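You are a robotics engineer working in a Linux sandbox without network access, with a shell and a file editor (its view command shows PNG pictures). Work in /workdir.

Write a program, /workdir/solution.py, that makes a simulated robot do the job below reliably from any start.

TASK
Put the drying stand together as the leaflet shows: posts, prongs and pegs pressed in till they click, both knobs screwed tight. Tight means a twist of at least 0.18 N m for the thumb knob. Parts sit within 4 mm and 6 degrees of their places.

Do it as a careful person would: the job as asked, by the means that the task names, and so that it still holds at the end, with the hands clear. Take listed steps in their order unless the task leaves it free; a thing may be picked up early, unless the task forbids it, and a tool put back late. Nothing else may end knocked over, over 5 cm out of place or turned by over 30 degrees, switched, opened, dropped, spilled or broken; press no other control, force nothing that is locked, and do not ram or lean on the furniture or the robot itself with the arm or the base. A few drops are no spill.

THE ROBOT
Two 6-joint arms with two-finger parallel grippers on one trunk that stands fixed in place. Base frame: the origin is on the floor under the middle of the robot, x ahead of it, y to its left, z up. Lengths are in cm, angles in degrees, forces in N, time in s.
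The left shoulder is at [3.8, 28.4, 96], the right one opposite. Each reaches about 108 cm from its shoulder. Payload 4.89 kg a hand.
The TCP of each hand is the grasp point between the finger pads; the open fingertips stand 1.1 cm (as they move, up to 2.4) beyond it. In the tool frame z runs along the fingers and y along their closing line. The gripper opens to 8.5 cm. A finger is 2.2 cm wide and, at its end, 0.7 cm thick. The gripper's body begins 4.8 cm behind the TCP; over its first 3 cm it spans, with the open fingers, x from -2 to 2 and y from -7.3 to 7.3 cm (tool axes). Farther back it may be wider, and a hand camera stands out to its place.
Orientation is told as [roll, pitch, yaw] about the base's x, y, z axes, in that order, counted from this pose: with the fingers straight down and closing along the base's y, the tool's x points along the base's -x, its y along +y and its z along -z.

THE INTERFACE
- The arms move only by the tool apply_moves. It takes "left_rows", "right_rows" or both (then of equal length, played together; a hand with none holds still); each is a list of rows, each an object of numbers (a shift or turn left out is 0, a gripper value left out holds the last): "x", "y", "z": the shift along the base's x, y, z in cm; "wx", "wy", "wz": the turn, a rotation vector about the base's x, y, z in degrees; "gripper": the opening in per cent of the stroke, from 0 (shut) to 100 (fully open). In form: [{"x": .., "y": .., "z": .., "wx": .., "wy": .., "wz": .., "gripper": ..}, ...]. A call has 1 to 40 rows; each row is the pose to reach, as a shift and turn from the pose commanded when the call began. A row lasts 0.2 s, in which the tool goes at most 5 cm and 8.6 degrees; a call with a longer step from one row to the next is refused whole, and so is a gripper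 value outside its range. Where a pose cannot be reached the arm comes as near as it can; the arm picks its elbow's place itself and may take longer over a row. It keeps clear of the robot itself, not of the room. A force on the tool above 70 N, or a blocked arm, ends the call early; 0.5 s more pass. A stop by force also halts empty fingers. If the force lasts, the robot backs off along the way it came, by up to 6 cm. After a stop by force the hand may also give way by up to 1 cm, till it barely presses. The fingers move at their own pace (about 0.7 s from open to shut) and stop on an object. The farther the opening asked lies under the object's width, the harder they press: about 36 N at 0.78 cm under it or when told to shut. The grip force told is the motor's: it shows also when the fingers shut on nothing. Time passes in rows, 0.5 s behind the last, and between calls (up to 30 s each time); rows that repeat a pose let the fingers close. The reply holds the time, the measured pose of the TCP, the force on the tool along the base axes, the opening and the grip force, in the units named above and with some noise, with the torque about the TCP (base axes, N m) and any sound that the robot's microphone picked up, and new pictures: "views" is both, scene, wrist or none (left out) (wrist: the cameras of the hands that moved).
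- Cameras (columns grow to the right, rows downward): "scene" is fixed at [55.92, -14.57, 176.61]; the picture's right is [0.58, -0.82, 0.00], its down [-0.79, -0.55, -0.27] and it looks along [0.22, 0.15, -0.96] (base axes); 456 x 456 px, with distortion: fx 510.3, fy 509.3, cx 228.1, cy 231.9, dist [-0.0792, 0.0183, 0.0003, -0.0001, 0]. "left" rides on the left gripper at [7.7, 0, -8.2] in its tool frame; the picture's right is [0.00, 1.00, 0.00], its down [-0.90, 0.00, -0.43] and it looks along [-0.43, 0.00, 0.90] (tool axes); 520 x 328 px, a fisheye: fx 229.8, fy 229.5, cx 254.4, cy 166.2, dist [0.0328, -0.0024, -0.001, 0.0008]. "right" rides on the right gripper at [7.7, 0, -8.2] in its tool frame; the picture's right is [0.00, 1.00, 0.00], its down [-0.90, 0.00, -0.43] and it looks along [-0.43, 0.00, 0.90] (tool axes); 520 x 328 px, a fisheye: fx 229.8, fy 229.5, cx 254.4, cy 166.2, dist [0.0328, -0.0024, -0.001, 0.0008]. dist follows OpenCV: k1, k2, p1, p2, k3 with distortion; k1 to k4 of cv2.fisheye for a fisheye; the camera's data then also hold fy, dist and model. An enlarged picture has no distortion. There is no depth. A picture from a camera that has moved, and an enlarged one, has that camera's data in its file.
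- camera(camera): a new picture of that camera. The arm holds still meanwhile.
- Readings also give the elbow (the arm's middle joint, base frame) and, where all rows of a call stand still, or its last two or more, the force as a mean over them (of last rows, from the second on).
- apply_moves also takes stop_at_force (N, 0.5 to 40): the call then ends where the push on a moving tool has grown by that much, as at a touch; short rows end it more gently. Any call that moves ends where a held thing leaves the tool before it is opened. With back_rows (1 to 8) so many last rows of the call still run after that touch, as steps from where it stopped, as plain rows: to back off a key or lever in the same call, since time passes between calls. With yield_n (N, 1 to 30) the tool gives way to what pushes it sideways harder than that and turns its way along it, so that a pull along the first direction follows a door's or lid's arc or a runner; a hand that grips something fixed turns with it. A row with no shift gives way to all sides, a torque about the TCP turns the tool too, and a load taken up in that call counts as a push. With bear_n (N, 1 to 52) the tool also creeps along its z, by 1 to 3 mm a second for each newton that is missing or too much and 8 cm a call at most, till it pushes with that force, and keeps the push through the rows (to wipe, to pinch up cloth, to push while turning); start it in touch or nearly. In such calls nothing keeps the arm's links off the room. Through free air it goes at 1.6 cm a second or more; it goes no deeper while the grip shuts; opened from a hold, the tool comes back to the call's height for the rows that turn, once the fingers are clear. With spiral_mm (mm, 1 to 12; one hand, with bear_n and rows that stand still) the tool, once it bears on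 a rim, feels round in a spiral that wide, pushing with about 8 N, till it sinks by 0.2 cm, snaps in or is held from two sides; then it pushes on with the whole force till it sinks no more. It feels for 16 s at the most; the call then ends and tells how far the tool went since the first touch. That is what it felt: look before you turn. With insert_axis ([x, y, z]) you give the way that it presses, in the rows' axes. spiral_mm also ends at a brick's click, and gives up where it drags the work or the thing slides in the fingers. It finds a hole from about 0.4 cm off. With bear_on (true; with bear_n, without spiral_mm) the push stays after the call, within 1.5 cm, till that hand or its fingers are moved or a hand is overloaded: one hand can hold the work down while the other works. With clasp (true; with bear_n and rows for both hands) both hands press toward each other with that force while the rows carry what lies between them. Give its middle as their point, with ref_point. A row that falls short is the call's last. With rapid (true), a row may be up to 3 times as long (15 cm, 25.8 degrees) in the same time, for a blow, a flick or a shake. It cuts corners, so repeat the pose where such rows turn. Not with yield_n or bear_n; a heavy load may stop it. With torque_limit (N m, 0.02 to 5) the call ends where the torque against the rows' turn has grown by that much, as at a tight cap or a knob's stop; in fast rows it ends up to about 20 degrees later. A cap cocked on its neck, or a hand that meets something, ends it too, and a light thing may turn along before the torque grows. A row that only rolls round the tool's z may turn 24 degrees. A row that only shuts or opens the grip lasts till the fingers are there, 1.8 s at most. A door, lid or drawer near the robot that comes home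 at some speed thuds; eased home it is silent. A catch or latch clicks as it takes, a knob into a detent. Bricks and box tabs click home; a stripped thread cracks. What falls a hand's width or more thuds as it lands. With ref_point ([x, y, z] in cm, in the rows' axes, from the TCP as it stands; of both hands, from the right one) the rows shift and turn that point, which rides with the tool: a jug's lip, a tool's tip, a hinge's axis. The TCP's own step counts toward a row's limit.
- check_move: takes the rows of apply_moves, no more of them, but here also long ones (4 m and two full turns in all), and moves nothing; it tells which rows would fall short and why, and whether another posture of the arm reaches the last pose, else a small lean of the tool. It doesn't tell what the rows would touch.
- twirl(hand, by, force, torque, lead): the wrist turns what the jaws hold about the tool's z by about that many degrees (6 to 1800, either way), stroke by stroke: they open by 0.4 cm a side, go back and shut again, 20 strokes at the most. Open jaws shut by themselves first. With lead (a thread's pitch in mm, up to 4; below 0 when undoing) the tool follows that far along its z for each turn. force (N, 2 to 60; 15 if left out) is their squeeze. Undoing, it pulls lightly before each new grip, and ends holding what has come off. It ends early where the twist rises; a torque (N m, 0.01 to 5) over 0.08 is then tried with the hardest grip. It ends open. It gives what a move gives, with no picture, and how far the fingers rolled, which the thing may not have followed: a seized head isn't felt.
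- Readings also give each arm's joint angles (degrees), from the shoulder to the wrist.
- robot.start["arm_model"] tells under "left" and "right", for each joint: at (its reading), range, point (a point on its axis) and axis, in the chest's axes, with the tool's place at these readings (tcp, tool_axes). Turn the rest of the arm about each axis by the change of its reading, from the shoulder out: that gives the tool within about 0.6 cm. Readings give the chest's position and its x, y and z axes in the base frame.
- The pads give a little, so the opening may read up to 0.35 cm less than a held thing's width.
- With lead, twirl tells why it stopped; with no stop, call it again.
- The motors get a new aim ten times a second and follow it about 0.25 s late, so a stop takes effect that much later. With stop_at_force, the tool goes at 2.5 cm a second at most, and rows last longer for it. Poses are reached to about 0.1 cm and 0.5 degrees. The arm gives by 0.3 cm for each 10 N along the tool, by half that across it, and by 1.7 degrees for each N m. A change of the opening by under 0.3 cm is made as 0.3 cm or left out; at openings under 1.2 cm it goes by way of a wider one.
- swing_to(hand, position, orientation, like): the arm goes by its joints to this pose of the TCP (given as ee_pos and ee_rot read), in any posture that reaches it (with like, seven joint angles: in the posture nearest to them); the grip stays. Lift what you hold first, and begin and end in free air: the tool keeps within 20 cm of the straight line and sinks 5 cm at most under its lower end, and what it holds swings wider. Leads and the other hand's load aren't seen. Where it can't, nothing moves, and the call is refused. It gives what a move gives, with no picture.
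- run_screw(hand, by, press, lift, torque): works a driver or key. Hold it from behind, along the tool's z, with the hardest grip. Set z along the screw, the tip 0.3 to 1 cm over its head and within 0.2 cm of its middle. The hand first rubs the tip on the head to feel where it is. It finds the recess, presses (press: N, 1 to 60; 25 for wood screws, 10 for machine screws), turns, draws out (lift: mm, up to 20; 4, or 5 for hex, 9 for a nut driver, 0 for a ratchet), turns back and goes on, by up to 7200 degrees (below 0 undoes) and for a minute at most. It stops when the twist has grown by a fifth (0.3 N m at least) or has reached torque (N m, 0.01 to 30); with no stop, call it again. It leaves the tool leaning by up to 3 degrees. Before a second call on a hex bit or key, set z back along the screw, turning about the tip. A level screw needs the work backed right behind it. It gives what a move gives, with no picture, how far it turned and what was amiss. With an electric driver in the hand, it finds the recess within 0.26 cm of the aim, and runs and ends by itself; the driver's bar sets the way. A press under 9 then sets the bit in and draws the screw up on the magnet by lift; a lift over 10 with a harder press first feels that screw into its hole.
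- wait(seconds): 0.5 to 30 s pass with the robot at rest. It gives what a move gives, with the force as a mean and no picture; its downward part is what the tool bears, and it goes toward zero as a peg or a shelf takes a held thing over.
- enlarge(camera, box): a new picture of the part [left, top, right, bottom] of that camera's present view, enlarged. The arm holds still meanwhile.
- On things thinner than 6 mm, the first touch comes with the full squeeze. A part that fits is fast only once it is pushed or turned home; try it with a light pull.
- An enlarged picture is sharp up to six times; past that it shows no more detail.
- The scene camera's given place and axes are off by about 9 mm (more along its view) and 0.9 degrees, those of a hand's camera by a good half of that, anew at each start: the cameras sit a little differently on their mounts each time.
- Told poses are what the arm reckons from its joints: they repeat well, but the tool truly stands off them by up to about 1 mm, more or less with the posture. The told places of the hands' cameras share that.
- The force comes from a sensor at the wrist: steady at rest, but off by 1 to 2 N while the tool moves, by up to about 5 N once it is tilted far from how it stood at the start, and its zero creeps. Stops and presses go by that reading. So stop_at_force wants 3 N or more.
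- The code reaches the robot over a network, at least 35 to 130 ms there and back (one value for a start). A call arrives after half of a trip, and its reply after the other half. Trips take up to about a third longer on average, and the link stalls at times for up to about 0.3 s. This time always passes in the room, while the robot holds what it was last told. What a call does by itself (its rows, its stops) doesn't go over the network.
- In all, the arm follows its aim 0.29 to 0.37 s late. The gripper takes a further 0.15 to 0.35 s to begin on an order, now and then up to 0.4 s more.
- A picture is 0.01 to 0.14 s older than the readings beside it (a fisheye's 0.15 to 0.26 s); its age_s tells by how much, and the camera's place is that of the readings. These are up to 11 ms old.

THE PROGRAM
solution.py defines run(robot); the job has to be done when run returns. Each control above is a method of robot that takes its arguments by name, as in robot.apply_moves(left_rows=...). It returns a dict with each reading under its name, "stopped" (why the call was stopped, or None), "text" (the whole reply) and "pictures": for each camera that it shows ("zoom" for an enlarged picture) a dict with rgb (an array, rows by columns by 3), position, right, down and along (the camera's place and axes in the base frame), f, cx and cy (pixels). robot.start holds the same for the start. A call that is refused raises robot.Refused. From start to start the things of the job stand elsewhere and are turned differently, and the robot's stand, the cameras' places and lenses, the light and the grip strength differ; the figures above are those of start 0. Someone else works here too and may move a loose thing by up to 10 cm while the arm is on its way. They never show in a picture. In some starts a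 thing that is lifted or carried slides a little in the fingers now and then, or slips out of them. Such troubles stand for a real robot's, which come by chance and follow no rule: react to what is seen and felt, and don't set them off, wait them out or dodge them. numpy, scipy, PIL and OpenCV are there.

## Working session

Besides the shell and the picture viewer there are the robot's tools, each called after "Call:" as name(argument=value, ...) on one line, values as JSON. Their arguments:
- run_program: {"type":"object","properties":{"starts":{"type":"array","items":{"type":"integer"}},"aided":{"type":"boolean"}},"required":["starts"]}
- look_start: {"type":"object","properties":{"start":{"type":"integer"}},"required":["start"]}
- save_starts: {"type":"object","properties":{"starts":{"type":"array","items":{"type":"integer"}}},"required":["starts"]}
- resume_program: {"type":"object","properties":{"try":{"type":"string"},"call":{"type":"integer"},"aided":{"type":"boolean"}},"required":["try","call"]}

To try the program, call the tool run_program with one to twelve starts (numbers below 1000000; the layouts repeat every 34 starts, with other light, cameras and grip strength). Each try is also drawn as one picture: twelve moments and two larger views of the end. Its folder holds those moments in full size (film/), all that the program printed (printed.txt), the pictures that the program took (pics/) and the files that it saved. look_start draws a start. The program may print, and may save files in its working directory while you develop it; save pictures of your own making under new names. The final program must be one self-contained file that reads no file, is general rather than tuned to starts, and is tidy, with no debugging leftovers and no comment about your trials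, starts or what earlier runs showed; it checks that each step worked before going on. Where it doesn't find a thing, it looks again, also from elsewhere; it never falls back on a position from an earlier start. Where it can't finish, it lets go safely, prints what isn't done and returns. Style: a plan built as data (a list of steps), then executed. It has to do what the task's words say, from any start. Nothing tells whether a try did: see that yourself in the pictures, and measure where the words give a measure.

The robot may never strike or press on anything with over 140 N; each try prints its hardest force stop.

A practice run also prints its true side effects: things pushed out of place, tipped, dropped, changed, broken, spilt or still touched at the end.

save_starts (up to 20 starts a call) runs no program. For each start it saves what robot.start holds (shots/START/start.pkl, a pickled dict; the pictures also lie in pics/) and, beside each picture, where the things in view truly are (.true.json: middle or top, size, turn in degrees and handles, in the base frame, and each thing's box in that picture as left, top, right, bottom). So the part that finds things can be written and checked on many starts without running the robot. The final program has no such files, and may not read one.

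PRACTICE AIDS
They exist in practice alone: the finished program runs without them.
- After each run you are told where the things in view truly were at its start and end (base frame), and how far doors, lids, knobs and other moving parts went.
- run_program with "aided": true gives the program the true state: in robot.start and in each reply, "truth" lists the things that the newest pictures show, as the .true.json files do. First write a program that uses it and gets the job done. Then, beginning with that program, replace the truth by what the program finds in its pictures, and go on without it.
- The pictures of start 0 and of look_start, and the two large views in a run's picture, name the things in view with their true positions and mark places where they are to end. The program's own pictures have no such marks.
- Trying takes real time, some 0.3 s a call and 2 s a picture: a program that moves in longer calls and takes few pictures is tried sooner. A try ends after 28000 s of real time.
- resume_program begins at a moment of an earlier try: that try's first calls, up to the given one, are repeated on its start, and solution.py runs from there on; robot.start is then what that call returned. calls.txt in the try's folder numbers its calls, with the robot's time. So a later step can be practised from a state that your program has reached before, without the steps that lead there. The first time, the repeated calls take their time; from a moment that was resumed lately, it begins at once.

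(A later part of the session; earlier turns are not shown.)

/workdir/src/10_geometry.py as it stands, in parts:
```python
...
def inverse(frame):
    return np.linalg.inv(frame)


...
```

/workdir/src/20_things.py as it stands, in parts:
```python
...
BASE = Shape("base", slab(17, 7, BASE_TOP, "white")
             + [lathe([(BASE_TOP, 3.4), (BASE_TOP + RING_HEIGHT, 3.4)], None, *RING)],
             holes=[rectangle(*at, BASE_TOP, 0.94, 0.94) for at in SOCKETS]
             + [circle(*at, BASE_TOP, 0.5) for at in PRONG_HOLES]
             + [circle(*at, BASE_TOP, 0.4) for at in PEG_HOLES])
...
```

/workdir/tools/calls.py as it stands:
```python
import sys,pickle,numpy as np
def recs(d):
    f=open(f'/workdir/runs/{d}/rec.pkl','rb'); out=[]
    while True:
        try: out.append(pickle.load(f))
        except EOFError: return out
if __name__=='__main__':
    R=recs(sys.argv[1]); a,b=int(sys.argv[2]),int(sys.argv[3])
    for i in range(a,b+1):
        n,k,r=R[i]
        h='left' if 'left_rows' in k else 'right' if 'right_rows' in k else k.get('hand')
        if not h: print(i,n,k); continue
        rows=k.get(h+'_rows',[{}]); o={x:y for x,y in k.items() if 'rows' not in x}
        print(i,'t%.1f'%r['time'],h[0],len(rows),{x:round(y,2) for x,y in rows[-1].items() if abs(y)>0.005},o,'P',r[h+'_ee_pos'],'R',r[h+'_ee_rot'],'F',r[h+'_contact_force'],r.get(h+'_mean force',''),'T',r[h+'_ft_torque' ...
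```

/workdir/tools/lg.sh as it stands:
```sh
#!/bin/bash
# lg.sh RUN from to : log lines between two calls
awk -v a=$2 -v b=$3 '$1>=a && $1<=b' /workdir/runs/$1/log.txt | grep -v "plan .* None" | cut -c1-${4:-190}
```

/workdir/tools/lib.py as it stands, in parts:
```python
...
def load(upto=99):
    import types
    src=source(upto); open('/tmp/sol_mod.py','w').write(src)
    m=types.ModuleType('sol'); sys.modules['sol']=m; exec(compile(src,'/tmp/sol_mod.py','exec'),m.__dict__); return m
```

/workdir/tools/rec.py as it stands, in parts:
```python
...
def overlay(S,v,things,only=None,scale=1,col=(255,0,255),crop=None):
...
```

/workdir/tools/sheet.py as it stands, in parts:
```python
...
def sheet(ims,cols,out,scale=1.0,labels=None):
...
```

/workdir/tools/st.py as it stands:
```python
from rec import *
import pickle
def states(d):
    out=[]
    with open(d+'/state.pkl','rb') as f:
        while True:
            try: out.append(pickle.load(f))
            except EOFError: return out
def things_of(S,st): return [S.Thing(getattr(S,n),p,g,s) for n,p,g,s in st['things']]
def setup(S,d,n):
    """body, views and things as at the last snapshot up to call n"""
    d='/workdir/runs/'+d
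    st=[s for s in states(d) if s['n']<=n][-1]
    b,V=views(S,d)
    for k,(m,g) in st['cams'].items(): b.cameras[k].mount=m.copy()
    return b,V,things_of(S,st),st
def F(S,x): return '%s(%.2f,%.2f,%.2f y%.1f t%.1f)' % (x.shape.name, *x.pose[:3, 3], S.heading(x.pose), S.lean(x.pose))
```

Call:
run_program(starts=[0,8,17,10], aided=true)

```text
start 0: the program ran to its end; ended at 1238 s after 590 calls; force stops 0; side effects: none; picture: runs/020_start0/film.png
truly, at the start (base frame, cm): drying stand base middle [81.4, 21.4, 76.1], turned -91.0 degrees; cloth rail middle [76.2, -16.5, 76.4], turned -90.0 degrees; chopstick holder middle [82.3, -2.0, 79.2], turned 1.0 degrees; wooden post middle [87.7, -4.0, 84.3], turned -90.0 degrees; thumb knob middle [70.6, -14.7, 75.0], turned -93.0 degrees; wooden post middle [87.7, -9.0, 84.3], turned -90.0 degrees; thumb knob middle [80.2, -14.7, 75.8], turned 178.0 degrees; bottle prong middle [87.7, -14.0, 82.6], turned 180.0 degrees; bottle prong middle [87.7, -19.0, 82.6], turned -180.0 degrees; glass peg middle [87.7, -24.0, 79.8], turned -180.0 degrees; glass peg middle [87.7, -29.0, 79.8], turned -180.0 degrees
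truly, at the end (base frame, cm): drying stand base middle [81.6, 21.3, 76.1], turned -91.0 degrees; cloth rail middle [86.2, 21.2, 92.4], turned -91.0 degrees; chopstick holder middle [82.3, -2.0, 79.2], turned 1.0 degrees; wooden post middle [86.1, 9.3, 84.3], turned 180.0 degrees; thumb knob middle [86.1, 9.3, 94.0], turned 70.0 degrees; wooden post middle [86.3, 33.3, 84.3], turned -90.0 degrees; thumb knob middle [86.3, 33.3, 94.0], turned 43.0 degrees; bottle prong middle [78.7, 35.2, 83.4], turned -141.0 degrees; bottle prong middle [78.7, 28.4, 83.4], turned -151.0 degrees; glass peg middle [87.7, -24.0, 79.8], turned 180.0 degrees; glass peg middle [94.8, -28.9, 75.9], turned 59.0 degrees
Not done: peg 1, peg 2, holder (the peg does not go in).
['1104:the peg does not go in', '1161:the peg does not go in', '1208:the peg does not go in'] wall 2552 cpu 35

start 8: the program ran to its end; ended at 1141 s after 545 calls; force stops 0; side effects: none; picture: runs/020_start8/film.png
truly, at the start (base frame, cm): drying stand base middle [83.2, 25.5, 76.1], turned -91.0 degrees; cloth rail middle [75.3, -23.3, 76.1], turned -93.0 degrees; chopstick holder middle [82.4, -2.5, 79.2], turned 79.0 degrees; wooden post middle [87.7, 1.0, 84.3], turned -90.0 degrees; thumb knob middle [83.3, -13.5, 75.8], turned -65.0 degrees; wooden post middle [87.7, -4.0, 84.3], turned -90.0 degrees; thumb knob middle [81.7, -23.5, 75.8], turned 180.0 degrees; bottle prong middle [87.7, -9.0, 82.6], turned 180.0 degrees; bottle prong middle [87.7, -14.0, 82.6], turned 180.0 degrees; glass peg middle [87.7, -19.0, 79.8], turned 180.0 degrees; glass peg middle [87.7, -24.0, 79.8], turned 180.0 degrees; parts board middle [82.5, -11.5, 75.3], turned -90.0 degrees
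truly, at the end (base frame, cm): drying stand base middle [83.4, 25.5, 76.1], turned -91.0 degrees; cloth rail middle [88.1, 25.3, 92.4], turned -91.0 degrees; chopstick holder middle [82.4, -2.5, 79.2], turned 79.0 degrees; wooden post middle [87.8, 13.4, 84.3], turned -1.0 degrees; thumb knob middle [87.8, 13.4, 94.0], turned -11.0 degrees; wooden post middle [88.2, 37.4, 84.3], turned -91.0 degrees; thumb knob middle [88.2, 37.4, 94.0], turned -65.0 degrees; bottle prong middle [80.6, 39.3, 83.4], turned -150.0 degrees; bottle prong middle [80.5, 32.5, 83.4], turned -151.0 degrees; glass peg middle [87.6, -19.0, 79.8], turned 180.0 degrees; glass peg middle [87.5, -24.0, 79.8], turned -180.0 degrees
Not done: peg 1, peg 2, holder (the peg does not go in).
['1012:the peg does not go in', '1060:the peg does not go in', '1110:the peg does not go in'] wall 2391 cpu 35

start 17: the program ran to its end; ended at 1195 s after 559 calls; force stops 0; side effects: none; picture: runs/020_start17/film.png
truly, at the start (base frame, cm): drying stand base middle [76.3, 37.7, 76.1], turned 105.0 degrees; cloth rail middle [70.7, -13.7, 74.6], turned -83.0 degrees; chopstick holder middle [80.3, 9.7, 79.2], turned -163.0 degrees; wooden post middle [87.7, 11.0, 84.3], turned -90.0 degrees; thumb knob middle [77.5, -15.5, 75.8], turned -18.0 degrees; wooden post middle [87.7, 6.0, 84.3], turned -90.0 degrees; thumb knob middle [82.8, -17.6, 75.6], turned 119.0 degrees; bottle prong middle [87.7, 1.0, 82.6], turned 180.0 degrees; bottle prong middle [87.7, -4.0, 82.6], turned 180.0 degrees; glass peg middle [87.7, -9.0, 79.8], turned 180.0 degrees; glass peg middle [87.7, -14.0, 79.8], turned 180.0 degrees
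truly, at the end (base frame, cm): drying stand base middle [76.5, 37.8, 76.1], turned 105.0 degrees; cloth rail middle [72.0, 36.7, 92.4], turned -75.0 degrees; chopstick holder middle [80.3, 9.7, 79.2], turned -163.0 degrees; wooden post middle [75.1, 25.0, 84.3], turned -75.0 degrees; thumb knob middle [69.0, 48.2, 94.0], turned 165.0 degrees; wooden post middle [69.0, 48.2, 84.3], turned 15.0 degrees; thumb knob middle [75.1, 25.0, 94.0], turned -108.0 degrees; bottle prong middle [82.9, 25.2, 83.4], turned 104.0 degrees; bottle prong middle [81.2, 31.8, 83.4], turned -146.0 degrees; glass peg middle [82.2, -8.1, 76.3], turned -78.0 degrees; glass peg middle [87.7, -14.0, 79.8], turned 180.0 degrees
Not done: peg 1, peg 2, holder (the peg does not go in).
['1063:the peg does not go in', '1120:the peg does not go in', '1168:the peg does not go in'] wall 2491 cpu 33

start 10: the program ran to its end; ended at 304 s after 142 calls; force stops 0; side effects: none; picture: runs/020_start10/film.png
truly, at the start (base frame, cm): drying stand base middle [87.8, 14.3, 76.1], turned -90.0 degrees; cloth rail middle [75.1, -21.6, 75.0], turned 102.0 degrees; chopstick holder middle [86.3, -11.5, 79.2], turned -180.0 degrees; wooden post middle [92.7, -9.0, 84.3], turned -90.0 degrees; thumb knob middle [83.1, -20.9, 75.8], turned -107.0 degrees; wooden post middle [92.7, -14.0, 84.3], turned -90.0 degrees; thumb knob middle [84.0, -34.6, 75.8], turned -91.0 degrees; bottle prong middle [92.7, -19.0, 82.6], turned -180.0 degrees; bottle prong middle [92.7, -24.0, 82.6], turned -180.0 degrees; glass peg middle [92.7, -29.0, 79.8], turned -180.0 degrees; glass peg middle [92.7, -34.0, 79.8], turned -180.0 degrees
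truly, at the end (base frame, cm): drying stand base middle [87.8, 14.3, 76.1], turned -90.0 degrees; cloth rail middle [75.1, -21.6, 75.0], turned 102.0 degrees; chopstick holder middle [86.3, -11.5, 79.2], turned -180.0 degrees; wooden post middle [92.5, 26.2, 84.3], turned -90.0 degrees; thumb knob middle [83.1, -20.9, 75.8], turned -107.0 degrees; wooden post middle [92.3, 2.2, 84.3], turned 180.0 degrees; thumb knob middle [84.0, -34.6, 75.8], turned -91.0 degrees; bottle prong middle [92.7, -19.0, 82.6], turned -180.0 degrees; bottle prong middle [92.7, -24.0, 82.6], turned -180.0 degrees; glass peg middle [92.7, -29.0, 79.8], turned -180.0 degrees; glass peg middle [92.7, -34.0, 79.8], turned -180.0 degrees
Not done: rail, knob 1, knob 2, prong 1, prong 2, peg 1, peg 2, holder (no way to take the rail to its place).
['212:no way to take the rail to its place', '251:no way to take the rail to its place', '291:no way to take the rail to its place'] wall 522 cpu 48
```

```bash
cd /workdir; grep -n "==" runs/020_start0/log.txt | cut -c1-40 | tr '\n' ';'; echo; tools/lg.sh 020_start0 460 600 200 | grep -v "   more" | head -70; echo; tools/lg.sh 020_start10 85 125 200 | head -30
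```

```text
1:2 t4 == post 1;31:87 t182 == post 2;46:113 t234 == rail;56:140 t280 == knob 1;110:277 t597 == knob 2;166:423 t945 == prong 1;181:448 t992 == prong 2;195:472 t1035 == peg 1;212:512 t1105 == peg 1;225:545 t1162 == peg 1;
460 t1013   load hoverq 0.41 q [0.91 0.88] dfoot [-0.03 -0.01 0.01] rot [-0.09 0.10 0.00] prong(78.77,28.25,79.75 y-0.6 t0.3) T[78.7, 28.3, 87.3] z79.8 y-151 t0 gap 1.27
461 t1015   lined q [0.93 0.64] base(81.63,21.25,74.02 y-90.6 t0.1) sweep 0.00 turn [-0.12 0.28 0.01]
464 t1023   down rim 1.50 -> -0.00 lat [-0.00 0.04] F [1.10 0.90 0.80] T [0.07 -0.09 -0.03]
468 t1028 !! snap None
472 t1035   sits prong(78.67,28.29,75.99 y-90.5 t0.2) 0.95 T[78.7, 28.4, 83.4] z75.9 y-151 t0 base(81.63,21.25,74.02 y-90.6 t0.1) T[81.6, 21.3, 76.1] z74.0 y-91 t0
472 t1035 == peg 1
472 t1035  plan peg [right 0.24 tilt 22.00 [-0.22 0.00 8.03]] 0.0s
472 t1035  plan peg [right 0.22 tilt 22.00 [-0.22 0.00 8.03]] 0.0s
480 t1050   reach right peg(87.87,-28.91,75.13 y20.2 t0.0) T[87.7, -29.0, 79.8] z75.1 y180 t0 q [0.81 0.85] sweep 0.00
481 t1052   grip 35.60 1.27
483 t1055   load hoverq 0.85 q [0.83 0.69] dfoot [0.14 -0.02 0.03] rot [0.01 -0.44 0.00] peg(87.77,-28.96,78.27 y19.9 t0.2) T[87.7, -29.0, 83.1] z78.3 y180 t0 gap 1.27
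486 t1061   load hoverq 0.69 q [0.83 0.81] dfoot [0.00 0.01 0.03] rot [0.04 -0.16 0.01] peg(78.72,21.48,79.76 y29.2 t0.1) T[78.6, 21.4, 84.6] z79.8 y-171 t0 gap 1.27
487 t1062   lined q [0.89 0.27] base(81.57,21.35,73.99 y-90.4 t0.1) sweep 0.00 turn [-0.00 -0.02 0.38]
490 t1069   down rim 1.50 -> 0.83 lat [0.05 0.05] F [2.10 -1.60 1.70] T [0.27 0.22 0.10]
493 t1074   down rim 1.50 -> 2.01 lat [-0.01 -0.04] F [1.40 -1.90 1.30] T [0.26 0.11 0.09]
496 t1079   down rim 1.50 -> 2.02 lat [-0.03 0.03] F [1.90 -1.30 2.20] T [0.21 0.24 0.09]
499 t1083   down rim 1.50 -> 2.00 lat [0.01 0.05] F [1.90 -1.60 2.10] T [0.29 0.20 0.10]
502 t1088   down rim 1.50 -> 1.99 lat [-0.01 -0.07] F [2.20 -1.60 1.70] T [0.26 0.24 0.11]
505 t1092   down rim 1.50 -> 2.00 lat [-0.04 -0.01] F [1.80 -1.80 2.30] T [0.25 0.22 0.11]
508 t1097   down rim 1.50 -> 2.01 lat [-0.02 -0.00] F [2.10 -2.20 1.80] T [0.30 0.31 0.14]
511 t1101   down rim 1.50 -> 1.85 lat [-0.09 0.02] F [1.70 -2.00 1.30] T [0.26 0.28 0.11]
512 t1105 TROUBLE the peg does not go in
512 t1105 == peg 1
516 t1107   load hoverq 0.27 q [0.34 0.75] dfoot [-0.84 0.00 1.02] rot [0.09 4.90 0.01] peg(79.41,22.02,78.92 y29.7 t4.9) T[79.0, 21.8, 84.0] z79.3 y-170 t0 gap 1.27
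519 t1109   load hoverq 0.75 q [0.82 0.86] dfoot [0.07 0.05 -0.02] rot [0.20 -0.36 -0.00] peg(78.50,21.48,79.92 y39.8 t0.5) T[78.5, 21.5, 85.0] z80.2 y-160 t5 gap 1.27
520 t1111   lined q [0.90 0.46] base(81.61,21.29,73.97 y-90.4 t0.1) sweep 0.00 turn [0.44 -0.24 -0.26]
523 t1118   down rim 1.50 -> 1.08 lat [0.03 -0.02] F [1.80 -1.20 2.10] T [0.16 0.21 0.06]
526 t1124   down rim 1.50 -> 1.03 lat [0.06 0.07] F [2.70 -0.70 1.80] T [0.24 0.11 0.06]
529 t1129   down rim 1.50 -> 1.19 lat [-0.02 0.02] F [1.50 -1.10 1.60] T [0.20 0.37 0.08]
532 t1135   down rim 1.50 -> 1.26 lat [0.04 0.10] F [1.90 -0.20 2.00] T [0.20 0.20 0.06]
535 t1142   down rim 1.50 -> 1.05 lat [0.09 -0.01] F [1.70 -1.40 2.10] T [0.09 0.16 0.06]
538 t1147   down rim 1.50 -> 1.48 lat [-0.02 -0.01] F [1.70 -0.90 1.90] T [0.13 0.23 0.05]
541 t1153   down rim 1.50 -> 1.29 lat [-0.10 -0.03] F [1.20 -1.20 1.30] T [0.15 0.29 0.07]
544 t1158   down rim 1.50 -> 1.50 lat [0.03 -0.01] F [1.60 -0.40 2.10] T [0.06 0.21 0.04]
545 t1162 TROUBLE the peg does not go in
545 t1162 == peg 1
549 t1164   load hoverq 0.46 q [0.65 0.63] dfoot [-0.07 -0.01 0.05] rot [0.03 -0.07 0.01] peg(78.60,21.51,79.67 y39.8 t0.5) T[78.8, 21.7, 84.4] z79.6 y-161 t5 gap 1.27
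550 t1166   lined q [0.91 0.66] base(81.63,21.30,73.95 y-90.4 t0.1) sweep 0.00 turn [0.36 -0.27 -0.27]
553 t1172   down rim 1.50 -> 0.93 lat [0.06 0.13] F [1.90 -0.80 2.00] T [0.21 0.18 0.06]
556 t1177   down rim 1.50 -> 2.02 lat [0.02 -0.05] F [1.60 -0.80 2.30] T [0.15 0.14 0.05]
559 t1182   down rim 1.50 -> 2.04 lat [-0.00 0.05] F [1.40 -0.60 2.30] T [0.14 0.12 0.03]
562 t1186   down rim 1.50 -> 1.79 lat [-0.11 -0.02] F [0.10 -0.20 0.70] T [0.06 0.08 0.00]
565 t1191   down rim 1.50 -> 2.04 lat [-0.01 -0.03] F [1.70 -0.90 2.40] T [0.18 0.16 0.05]
568 t1196   down rim 1.50 -> 2.04 lat [-0.05 0.06] F [1.60 -0.90 2.60] T [0.20 0.20 0.06]
571 t1200   down rim 1.50 -> 2.04 lat [-0.04 -0.02] F [1.80 -0.60 2.90] T [0.15 0.16 0.04]
574 t1205   down rim 1.50 -> 1.52 lat [-0.05 0.03] F [0.80 -0.10 1.90] T [0.19 0.18 0.04]
575 t1208 TROUBLE the peg does not go in
579 t1216   load hoverq 0.66 q [0.27 0.66] dfoot [-0.66 -0.02 1.37] rot [0.05 2.07 0.01] peg(88.42,-28.38,77.02 y39.8 t2.0) T[88.4, -28.4, 82.1] z77.2 y-167 t4 gap 1.27
582 t1219   load hoverq 0.66 q [0.76 0.55] dfoot [-0.11 -0.07 -0.03] rot [0.08 0.19 0.01] peg(88.03,-28.77,78.38 y0.3 t0.3) T[88.0, -28.9, 83.4] z78.5 y154 t6 gap 1.27
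585 t1226   down rim 1.80 -> 1.16 lat [-0.03 -0.02] F [0.80 -0.90 1.10] T [0.18 0.04 0.02]

85 t174   grip 43.00 1.80
87 t177   load hoverq 0.90 q [0.87 0.85] dfoot [-0.08 -0.01 -0.01] rot [0.02 0.34 0.01] post(92.85,-8.93,78.07 y0.5 t0.3) T[92.7, -9.0, 87.5] z78.0 y-90 t0 gap 1.80
90 t182   load hoverq 0.85 q [0.91 0.89] dfoot [-0.05 -0.00 -0.02] rot [-0.08 0.37 0.02] post(92.58,26.28,79.76 y-0.0 t0.7) T[92.4, 26.2, 89.2] z79.7 y-90 t0 gap 1.80
93 t186   lined q [0.80 0.86] base(87.86,14.25,73.93 y-90.3 t0.0) sweep 0.00 turn [0.12 -0.40 0.12]
96 t191   down rim 2.70 -> 2.71 lat [-0.06 0.00] F [1.20 -0.50 1.40] T [0.05 0.01 0.03]
99 t200   down rim 2.70 -> 0.25 lat [0.07 -0.06] F [1.50 -0.40 1.40] T [0.04 0.06 0.03]
100 t201    more 7 z 90.60 F [-0.18 -0.48 5.72]
101 t202    more 7 z 90.58 F [-0.82 -0.39 11.77]
102 t204    more 3.50 z 90.58 F [-2.24 -0.44 13.98]
103 t205    more 3.50 z 90.56 F [-2.07 -0.88 16.64]
104 t206 !! snap None
104 t206    more 3.50 z 90.47 F [-4.99 1.50 18.14]
108 t212   sits post(92.51,26.25,74.67 y-90.2 t0.1) 0.96 T[92.5, 26.2, 84.3] z74.8 y-90 t0 base(87.86,14.25,73.93 y-90.3 t0.0) T[87.8, 14.3, 76.1] z74.0 y-90 t0
108 t212 == rail
108 t212 TROUBLE no way to take the rail to its place
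108 t212 == rail
111 t225  review [base board post post prong prong peg peg leaflet holder knob knob]
117 t236   sits None 0.16 None base(87.86,14.25,73.93 y-90.3 t0.0) T[87.8, 14.3, 76.1] z74.0 y-90 t0
124 t252  measure rail(74.95,-21.50,74.81 y102.6 t0.1) -> [0.65 rail(75.47,-21.69,74.46 y102.7 t26.7)]
124 t252 found rail(75.47,-21.69,74.46 y102.7 t26.7) T[75.1, -21.6, 75.0] z74.0 y102 t26 q [0.51 0.40 0.62 0.58 0.65]
124 t252 TROUBLE no way to take the rail to its place
124 t252 == rail
```

```bash
cd /workdir; tools/lg.sh 020_start0 148 278 150 | grep -v "   more\|stroke 8 8" ; tools/lg.sh 020_start0 255 278 150 | grep "stroke 8 8" | tail -4; python tools/calls.py 020_start0 488 490
```

```text
149 t297   load hoverq 0.94 q [0.77 0.73] dfoot [-0.01 -0.02 -0.00] rot [-0.00 0.01 -0.00] knob(70.77,-14.90,77.13 y-29.1 t0.2) T[70.5, -14.8, 78.2] z
152 t304   load hoverq 0.73 q [0.69 0.65] dfoot [0.10 -0.01 0.02] rot [-0.02 -0.18 0.00] knob(85.99,9.16,95.94 y149.3 t0.2) T[86.2, 9.1, 97.0] z96.0 y
153 t306   lined q [0.65 0.87] base(81.46,21.36,73.96 y-90.7 t0.1) sweep 270 turn [-0.02 0.16 0.04]
156 t311   down rim 0.79 -> 0.71 lat [-0.12 0.04] F [-1.40 0.60 0.00] T [-0.03 0.03 0.00]
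159 t316   down rim 0.79 -> 0.77 lat [-0.00 -0.01] F [-0.10 1.00 -0.80] T [-0.10 -0.06 0.00]
161 t320    stroke 40 40 z 96.41 F [1.56 1.33 3.98] tw 0.02 gap 2.93
164 t324   fast True
165 t327    stroke 50 50 z 96.40 F [0.76 -0.07 0.48] tw 0.02 gap 2.93
170 t338  plan knob [left 2.88 tilt 12.00 [-0.28 0.00 2.90]] 0.3s
176 t348   reach left knob(86.14,9.35,93.73 y69.3 t0.1) T[86.0, 9.3, 94.7] z93.7 y-7 t0 q [0.68 0.87] sweep 190
180 t359    stroke 190 190 z 96.59 F [-2.42 -2.56 4.26] tw 0.03 gap 2.89
186 t377    stroke 190 190 z 96.58 F [-2.62 -2.96 6.26] tw 0.02 gap 2.96
191 t394    stroke 190 190 z 96.56 F [1.28 -4.46 -0.24] tw 0.04 gap 3.00
196 t410    stroke 190 190 z 96.56 F [2.18 -3.76 -0.44] tw 0.07 gap 2.89
201 t427    stroke 190 190 z 96.54 F [0.78 -4.26 0.16] tw 0.04 gap 2.93
206 t444    stroke 190 190 z 96.51 F [1.58 -2.96 -0.24] tw 0.03 gap 3.00
211 t461    stroke 190 190 z 96.48 F [2.68 -2.66 0.36] tw 0.01 gap 2.96
216 t478    stroke 190 190 z 96.45 F [1.98 -1.96 0.36] tw 0.01 gap 2.83
221 t495    stroke 190 190 z 96.39 F [1.88 -2.36 0.66] tw 0.00 gap 2.93
226 t512    stroke 190 190 z 96.35 F [3.38 -1.96 0.96] tw 0.02 gap 2.93
231 t526    stroke 100.80 100.80 z 96.33 F [3.48 0.44 -0.44] tw 0.01 gap 2.83
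237 t534    twist -0.04
238 t536    stroke 8.00 8.00 z 96.33 F [2.18 1.04 15.26] tw 0.03 gap 2.83
239 t538    stroke 8.00 8.00 z 96.31 F [1.88 1.24 15.26] tw 0.01 gap 2.83
240 t539    stroke 8.00 8.00 z 96.31 F [2.88 0.04 15.26] tw -0.07 gap 2.83
241 t541    stroke 8.00 8.00 z 96.31 F [1.48 0.64 14.56] tw 0.02 gap 2.83
242 t543    stroke 8.00 8.00 z 96.30 F [2.58 -1.66 15.36] tw 0.04 gap 2.83
243 t544    stroke 8.00 8.00 z 96.29 F [3.48 -0.66 15.06] tw 0.01 gap 2.83
244 t546    stroke 8.00 8.00 z 96.30 F [2.68 -1.86 16.06] tw 0.06 gap 2.83
245 t548    stroke 8.00 8.00 z 96.30 F [1.58 -1.86 15.76] tw 0.09 gap 2.83
246 t550    stroke 7.08 7.08 z 96.27 F [2.58 -3.56 15.86] tw 0.17 gap 2.83
249 t554    twist 0.10
250 t555    stroke 6.55 6.55 z 96.26 F [2.18 -1.56 15.76] tw 0.25 gap 2.83
253 t559    twist 0.16
254 t561    stroke 3.54 3.54 z 96.24 F [0.58 -3.26 15.36] tw 0.27 gap 2.83
257 t565    twist 0.16
258 t566    stroke 3.37 3.37 z 96.22 F [2.58 -1.76 15.46] tw 0.33 gap 2.83
261 t570    twist 0.18
262 t572    stroke 2.23 2.23 z 96.21 F [1.18 -3.06 14.26] tw 0.31 gap 2.89
265 t576    twist 0.22
266 t577    stroke 1.50 1.50 z 96.20 F [2.48 -2.96 14.26] tw 0.39 gap 2.89
269 t581    twist 0.24
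277 t597   sits knob(86.14,9.25,93.17 y-90.5 t0.1) 0.68 T[86.1, 9.3, 94.0] z93.0 y70 t0 base(81.46,21.36,73.96 y-90.7 t0.1) T[81.5, 21.3, 76.1] z74.0 
277 t597 == knob 2
277 t597  plan knob [right 1.60 tilt 12.00 [0.28 0.00 2.90]] 0.1s
277 t597  plan knob [left 2.37 tilt 0.00 [0.00 0.00 2.72]] 0.3s
488 t1064.4 r 6 {'x': -0.16, 'y': 0.1, 'z': -1.36} {'stop_at_force': 8.0} P [78.38, 21.49, 86.46] R [0.0, -22.6, 29.2] F [1.6, -2.0, 1.4]  T [0.27, 0.26, 0.11] g 1.27  
489 t1065.9 r 4 {'x': 0.06, 'z': -0.49} {'stop_at_force': 8.0} P [78.45, 21.52, 86.0] R [0.0, -22.6, 29.2] F [1.6, -2.0, 1.0]  T [0.28, 0.24, 0.12] g 1.27  
490 t1069.3 r 21 {'z': -2.23} {'stop_at_force': 4.0} P [78.49, 21.54, 84.9] R [0.0, -22.6, 29.2] F [2.1, -1.6, 1.7]  T [0.27, 0.22, 0.1] g 1.27  stopped in row 14 (right hand): the force on the tool change
```

```bash
cd /workdir; for r in 8 17; do grep -h "fast\|TROUBLE\|!!\|gone\|== " runs/020_start$r/log.txt | cut -c1-50 | tr '\n' ';'; echo; grep -B1 "snap" runs/020_start$r/log.txt | grep more | cut -c1-70; grep -h "twist" runs/020_start$r/log.txt | awk '{printf "%s:%s ",$1,$4}'; echo; grep -h "down rim" runs/020_start$r/log.txt | head -14| awk '{printf "%s:%s>%s ",$1,$5,$7}'; echo;  done; grep -h " board \[" runs/020_*/log.txt | cut -c1-150
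```

```text
2 t4 == post 1;74 t156 !! snap None;78 t162 == post 2;101 t202 !! snap None;105 t209 == rail;133 t258 == knob 1;157 t302   fast True;262 t564 == knob 2;288 t611   fast True;376 t849 == prong 1;397 t891 !! snap None;401 t898 == prong 2;421 t934 !! snap None;425 t941 == peg 1;465 t1012 TROUBLE the peg does not go in;465 t1012 == peg 1;498 t1061 TROUBLE the peg does not go in;498 t1061 == peg 1;531 t1110 TROUBLE the peg does not go in;
73 t154    more 3.50 z 90.67 F [-1.48 0.90 14.82]
100 t201    more 3.50 z 90.54 F [-1.46 0.01 15.49]
396 t889    more 3.50 z 89.56 F [-1.94 -0.52 13.78]
420 t933    more 3.50 z 89.48 F [-1.98 1.46 13.18]
230:-0.04 242:0.08 246:0.11 250:0.21 254:0.24 344:0.02 356:0.11 360:0.17 364:0.23 368:0.32 
69:2.70>0.32 96:2.70>0.22 125:1.98>2.03 128:1.98>0.10 149:0.79>0.67 152:0.79>0.70 280:0.79>0.76 283:0.79>0.77 393:1.50>0.19 417:1.50>0.16 443:1.50>1.21 446:1.50>1.82 449:1.50>1.80 452:1.50>1.79 
2 t4 == post 1;73 t155 !! snap None;77 t161 == post 2;97 t197 !! snap None;101 t204 == rail;128 t251 == knob 1;152 t297   fast True;247 t547 == knob 2;251 t561   gone? peg 0.23;297 t647   fast True;394 t904 == prong 1;418 t948 !! snap None;422 t955 == prong 2;442 t991 !! snap None;446 t998 == peg 1;484 t1063 TROUBLE the peg does not go in;484 t1063 == peg 1;517 t1121 TROUBLE the peg does not go in;517 t1121 == peg 1;547 t1169 TROUBLE the peg does not go in;
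72 t153    more 3.50 z 90.87 F [-1.61 -0.07 14.84]
96 t196    more 3.50 z 90.59 F [-1.70 0.43 14.35]
417 t947    more 3.50 z 89.62 F [-1.58 0.66 13.27]
441 t990    more 3.50 z 89.55 F [-2.20 -0.29 12.71]
208:0.04 223:0.14 227:0.19 231:0.17 235:0.16 239:0.34 354:-0.00 366:0.07 370:0.15 374:0.22 378:0.26 382:0.26 386:0.32 
69:2.70>0.46 93:2.70>0.23 123:1.98>0.14 144:0.79>0.70 147:0.79>0.78 263:1.80>-0.11 289:0.79>0.75 292:0.79>0.77 411:1.50>1.60 414:1.50>0.11 438:1.50>0.15 462:1.50>0.96 465:1.50>2.00 468:1.50>2.03 
26 t58   board [0.92 0.90 0.42 0.30 0.58 0.31 0.32 0.08 0.08 0.25 0.01 0.10 0.00 0.00 0.00 0.00]
30 t67   board [0.78 0.63 0.66 0.83 0.91 0.90 0.90 0.82 0.99 0.69 0.89 0.89 0.98 0.99 0.96 0.92]
26 t56   board [0.07 0.68 0.79 0.80 0.85 0.90 0.86 0.88 0.97 0.62 0.92 0.94 0.96 0.98 0.91 0.90]
26 t58   board [0.85 0.64 0.88 0.87 0.94 0.91 0.90 0.90 0.95 0.70 0.84 0.86 0.98 0.98 0.95 0.95]
26 t58   board [0.07 0.72 0.81 0.86 0.92 0.92 0.89 0.89 0.95 0.64 0.82 0.88 0.98 0.96 0.97 0.97]
```

```bash
cd /workdir; cat > tools/t14.py <<'EOF'
from calls import *
import re
for run in sys.argv[1:]:
    R=recs(run); lines=open(f'/workdir/runs/{run}/log.txt').read().splitlines()
    idx=[int(l.split()[0]) for l in lines if ' twist ' in l]
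    groups=[]
    for i in idx:
        if groups and i-groups[-1][-1]<30: groups[-1].append(i)
        else: groups.append([i])
    for g in groups:
        out=[]
        for i in range(g[0]-3,g[-1]+5):
            n,k,r=R[i]; h='left' if 'left_rows' in k else 'right'
            w=k[h+'_rows'][-1].get('wz',0)
            out.append(('|%.0f: '%-w if abs(w)>.3 else '')+'%d'%round(100*r[h+'_ft_torque'][2]))
        print(run[4:],h[0],'tilt%.0f'%np.hypot(*r[h+'_ee_rot'][:2]),' '.join(out))
EOF
cd tools; python t14.py 020_start0 020_start8 020_start17; grep -h " grip " ../runs/020_*/log.txt | awk '{printf "%s ",$4}'; python calls.py 020_start8 443 443;python - <<'EOF'
from calls import *
R=recs('020_start8'); print(R[443][2]['text']); print([o for o in R[-1][2].get('truth',[])][:1]); print([r['truth'] for n,k,r in R if r.get('truth')][-1])
EOF
```

```text
start0 l tilt12 -6 -6 -4 -5 |8: 2 |8: 0 |8: -8 |8: 2 |8: 3 |8: -1 |8: 5 |8: 8 |7: 15 8 4 2 |7: 24 15 11 7 |4: 26 16 10 8 |3: 31 15 10 9 |2: 30 22 15 13 |2: 36 22 15 11 |-1: 9 9 0 |-188: -3
start0 l tilt0 4 3 4 4 |8: 4 |8: 1 |8: 3 |8: 4 |8: 3 |8: 3 |8: 5 |8: 10 |8: 16 |7: 34 9 18 15 |6: 44 33 28 14 |1: 42 32 20 26 |2: 47 25 20 15 |2: 54 40 24 24 |-1: 1 4 0 |-200: 1
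start8 l tilt12 -4 -5 -6 -6 |8: -2 |8: 1 |8: 1 |8: 2 |8: -1 |8: -1 |8: 3 |8: 3 |8: 11 7 5 5 |7: 17 12 6 5 |6: 32 20 13 10 |1: 34 23 17 16 |-1: -11 -12 1 |-187: 4
start8 l tilt0 3 2 2 0 |8: 6 |8: 4 |8: 4 |8: 4 |8: 4 |8: 4 |8: 5 |8: 7 |8: 20 9 8 9 |8: 29 20 5 14 |6: 31 30 21 9 |3: 51 25 29 23 |-1: 1 9 0 |-199: 0
start17 l tilt0 7 8 8 8 |8: 7 |8: 6 |8: 6 |8: 5 |8: 5 |8: 4 |8: 6 |8: 3 |8: 4 |8: 6 |8: 11 |8: 22 12 7 5 |8: 27 18 12 9 |6: 25 15 10 8 |7: 18 16 13 6 |8: 38 36 22 31 |-1: 12 -1 0 |-234: 0
start17 l tilt0 5 4 3 4 |8: 7 |8: 7 |8: 6 |8: 6 |8: 6 |8: 6 |8: 5 |8: 6 |8: 15 6 3 3 |8: 27 16 9 11 |6: 30 27 17 13 |3: 43 28 21 12 |2: 40 33 17 15 |1: 49 34 23 20 |-1: -12 -12 0 |-202: 0
35.90 35.80 35.80 35.90 35.90 35.60 42.00 43.00 34.20 34.50 34.70 35.10 35.20 35.30 31.80 31.80 31.30 31.60 31.40 31.60 443 t974.9 r 20 {'z': -2.19} {'stop_at_force': 4.0} P [80.06, 25.48, 85.11] R [-0.2, -31.2, 39.2] F [-1.5, -0.1, 0.0]  T [-0.14, -0.09, -0.08] g 1.3  stopped in row 9 (right hand): the force on the tool changed
time: 974.9
left_ee_pos: [42.04, 46.95, 107.98]
left_ee_rot: [0.0, -0.4, -0.1]
left_contact_force: [0.8, 0.1, 1.0]
left_ft_torque: [-0.01, 0.13, 0.01]
left_finger_gap: 2.56
left_grasp_force: 0.0
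left_joint angles: [-29.6, -21.2, 0.0, 116.3, 95.4, 89.8, -29.7]
left_elbow: [-7.01, 33.79, 135.6]
right_ee_pos: [80.06, 25.48, 85.11]
right_ee_rot: [-0.2, -31.2, 39.2]
right_contact_force: [-1.5, -0.1, 0.0]
right_ft_torque: [-0.14, -0.09, -0.08]
right_finger_gap: 1.3
right_grasp_force: 31.2
right_joint angles: [34.1, 70.5, 0.0, 33.6, 135.2, 87.6, -4.4]
right_elbow: [38.8, -19.0, 110.2]
right joints allow a turn about the tool's z of: [180.0, -170.0]
chest position: [-0.0, 0.01, 96.01]
chest axes: [[1.0, 0.0, 0.0], [0.0, 1.0, 0.0], [0.0, 0.0, 1.0]]
stopped in row 9 (right hand): the force on the tool changed by as much as was asked; the commanded pose now lies on the row's line, as far along as the tool got
[{'name': 'drying stand base', 'centre': [83.4, 25.5, 76.1], 'size': [34.0, 14.0, 4.3], 'yaw': -91.0, 'tilt': 0, 'foot_top_z': [74.0, 78.3]}]
[{'name': 'drying stand base', 'centre': [83.4, 25.5, 76.1], 'size': [34.0, 14.0, 4.3], 'yaw': -91.0, 'tilt': 0, 'foot_top_z': [74.0, 78.3]}, {'name': 'cloth rail', 'centre': [88.1, 25.3, 92.4], 'size': [28.0, 2.2, 1.2], 'yaw': -91.0, 'tilt': 0, 'foot_top_z': [91.8, 93.0]}, {'name': 'chopstick holder', 'centre': [82.4, -2.5, 79.2], 'size': [5.4, 5.4, 8.8], 'yaw': 79.0, 'tilt': 0, 'foot_top_z': [74.8, 83.6]}, {'name': 'wooden post', 'centre': [87.8, 13.4, 84.3], 'size': [1.8, 1.8, 19.0], 'yaw': -1.0, 'tilt': 0, 'foot_top_z': [74.8, 93.8]}, {'name': 'thumb knob', 'centre': [87.8, 13.4, 94.0], 'size': [3.0, 2.9, 2.0], 'yaw': -11.0, 'tilt': 0, 'foot_top_z': [93.0, 95.1]}, {'name': 'wooden post', 'centre': [88.2, 37.4, 84.3], 'size': [1.8, 1.8, 19.0], 'yaw': -91.0, 'tilt': 0, 'foot_top_z': [74.8, 93.8]}, {'name': 'thumb knob', 'centre': [88.2, 37.4, 94.0], 'size': [3.0, 2.9, 2.0], 'yaw': -65.0, 'tilt': 0, 'foot_top_z': [93.0, 95.1]},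 {'name': 'bottle prong', 'centre': [80.6, 39.3, 83.4], 'size': [1.9, 1.9, 15.0], 'yaw': -150.0, 'tilt': 0, 'foot_top_z': [75.9, 90.9]}, {'name': 'bottle prong', 'centre': [80.5, 32.5, 83.4], 'size': [1.9, 1.9, 15.0], 'yaw': -151.0, 'tilt': 0, 'foot_top_z': [75.9, 90.9]}, {'name': 'glass peg', 'centre': [87.6, -19.0, 79.8], 'size': [1.9, 1.9, 9.5], 'yaw': 180.0, 'tilt': 0, 'foot_top_z': [75.1, 84.6]}, {'name': 'glass peg', 'centre': [87.5, -24.0, 79.8], 'size': [1.9, 1.9, 9.5], 'yaw': -180.0, 'tilt': 0, 'foot_top_z': [75.1, 84.6]}]
```

View /workdir/runs/020_start8/film.png

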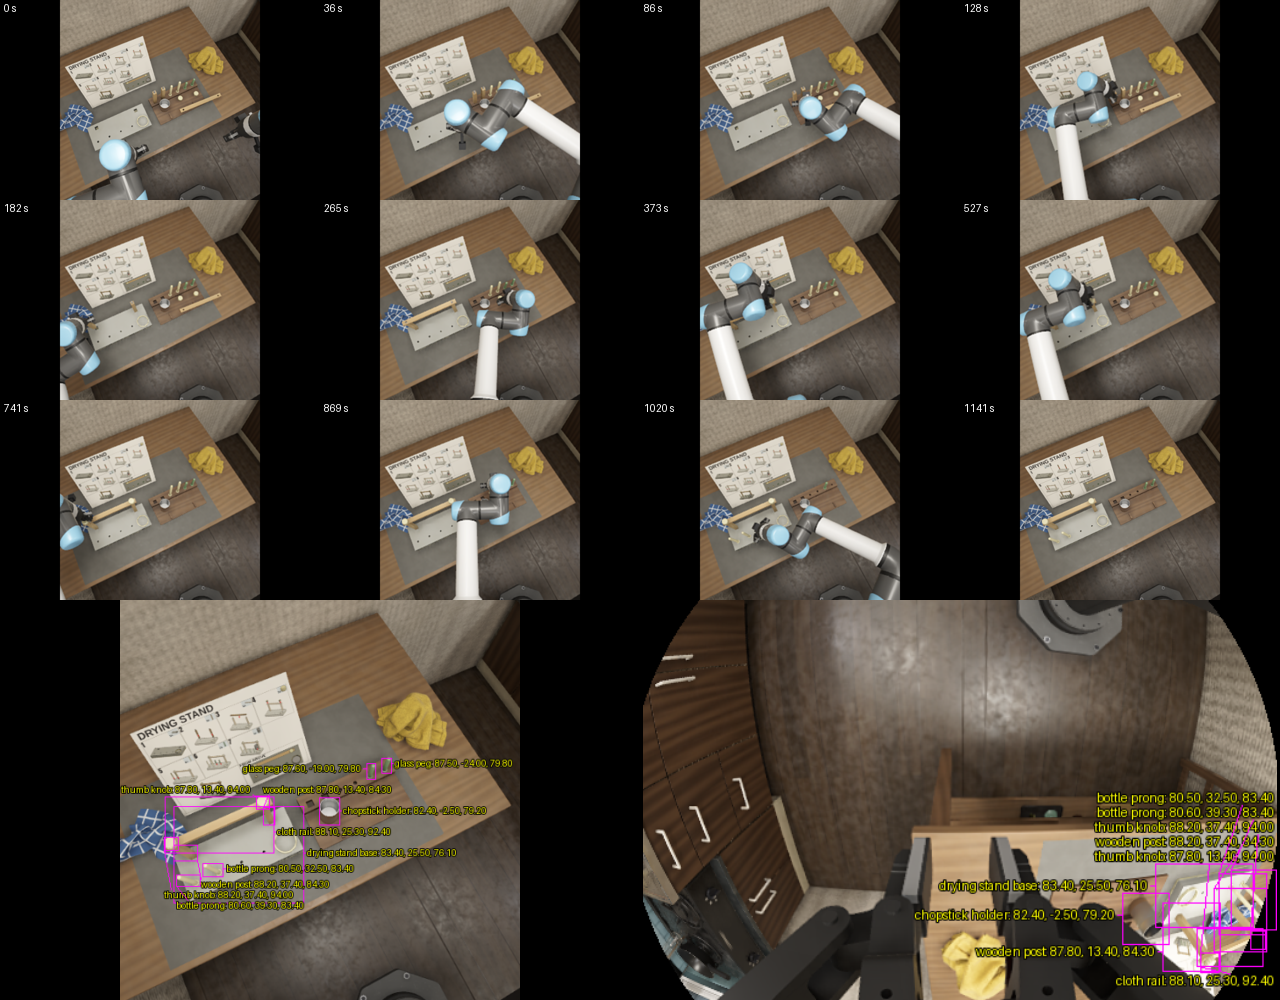

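```bash
cd /workdir/tools; cat > t15.py <<'EOF'
from st import *
S=load(); globals().update({k:v for k,v in vars(S).items() if not k.startswith('__')})
ims=[]
for a in sys.argv[1:]:
    run,n=a.split(':'); n=int(n)
    b,V,W,st=setup(S,run,n)
    h,i=next(iter(st['held'].items())); p=W[i]
    for v in V:
        if v.index==st['n']:
            p.pose=v.tools[h]@inverse(p.grip)
            ims.append(overlay(S,v,W,[p,[t for t in W if t.shape is BASE][0]]))
sheet(ims,3,'/workdir/pics/sheet.png',.8)
EOF
grep -h "load\|lined" ../runs/020_start8/log.txt | awk '$1>385 && $1<445' | cut -c1-190; grep -h "load\|lined" ../runs/020_start17/log.txt | awk '$1>446 && $1<465' | cut -c1-190; python t15.py 020_start0:460 020_start0:486 020_start8:439 020_start17:458
```

```text
386 t869   load hoverq 0.90 q [0.86 0.79] dfoot [0.30 0.04 0.02] rot [0.14 -0.92 -0.01] prong(87.54,-8.94,78.35 y-20.1 t0.5) T[87.7, -9.0, 85.8] z78.3 y180 t0 gap 1.30
389 t876   load hoverq 0.79 q [0.87 0.78] dfoot [0.02 -0.06 0.02] rot [-0.11 -0.17 0.00] prong(80.53,39.38,79.65 y9.4 t0.2) T[80.6, 39.4, 87.2] z79.6 y-150 t1 gap 1.30
390 t878   lined q [0.90 0.75] base(83.35,25.50,73.83 y-90.7 t0.1) sweep 0.00 turn [-0.11 0.05 -0.11]
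410 t914   load hoverq 0.83 q [0.86 0.85] dfoot [0.30 0.01 0.02] rot [0.06 -0.92 -0.00] prong(87.56,-13.91,78.30 y-29.8 t0.7) T[87.7, -14.0, 85.8] z78.3 y-180 t0 gap 1.30
413 t919   load hoverq 0.85 q [0.89 0.89] dfoot [0.00 -0.05 0.02] rot [-0.16 -0.15 0.01] prong(80.58,32.61,79.65 y-0.8 t0.4) T[80.7, 32.5, 87.2] z79.7 y-151 t1 gap 1.30
414 t921   lined q [0.93 0.58] base(83.34,25.47,73.82 y-90.7 t0.1) sweep 0.00 turn [-0.37 0.00 0.06]
436 t961   load hoverq 0.84 q [0.81 0.87] dfoot [0.04 -0.02 0.04] rot [-0.03 -0.16 0.00] peg(87.52,-24.01,78.26 y10.0 t0.4) T[87.7, -24.0, 83.0] z78.3 y180 t0 gap 1.30
439 t967   load hoverq 0.87 q [0.82 0.90] dfoot [-0.10 -0.05 0.05] rot [-0.04 0.07 -0.00] peg(80.39,25.92,79.55 y39.0 t0.2) T[80.5, 25.9, 84.4] z79.6 y-151 t0 gap 1.30
440 t969   lined q [0.90 0.46] base(83.33,25.60,73.82 y-90.8 t0.1) sweep 0.00 turn [0.02 0.20 0.22]
455 t1014   load hoverq 0.79 q [0.74 0.84] dfoot [0.15 0.00 0.03] rot [0.03 -0.48 -0.00] peg(87.67,-9.01,78.29 y-19.8 t0.5) T[87.7, -9.0, 83.0] z78.3 y180 t0 gap 1.29
458 t1020   load hoverq 0.84 q [0.75 0.79] dfoot [0.06 -0.06 0.04] rot [-0.05 -0.23 0.00] peg(79.62,38.32,79.66 y-105.1 t0.2) T[79.5, 38.2, 84.5] z79.7 y95 t1 gap 1.29
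459 t1021   lined q [0.84 0.58] base(76.63,37.88,73.86 y104.6 t0.1) sweep 0.00 turn [-0.08 0.08 -0.35]
```

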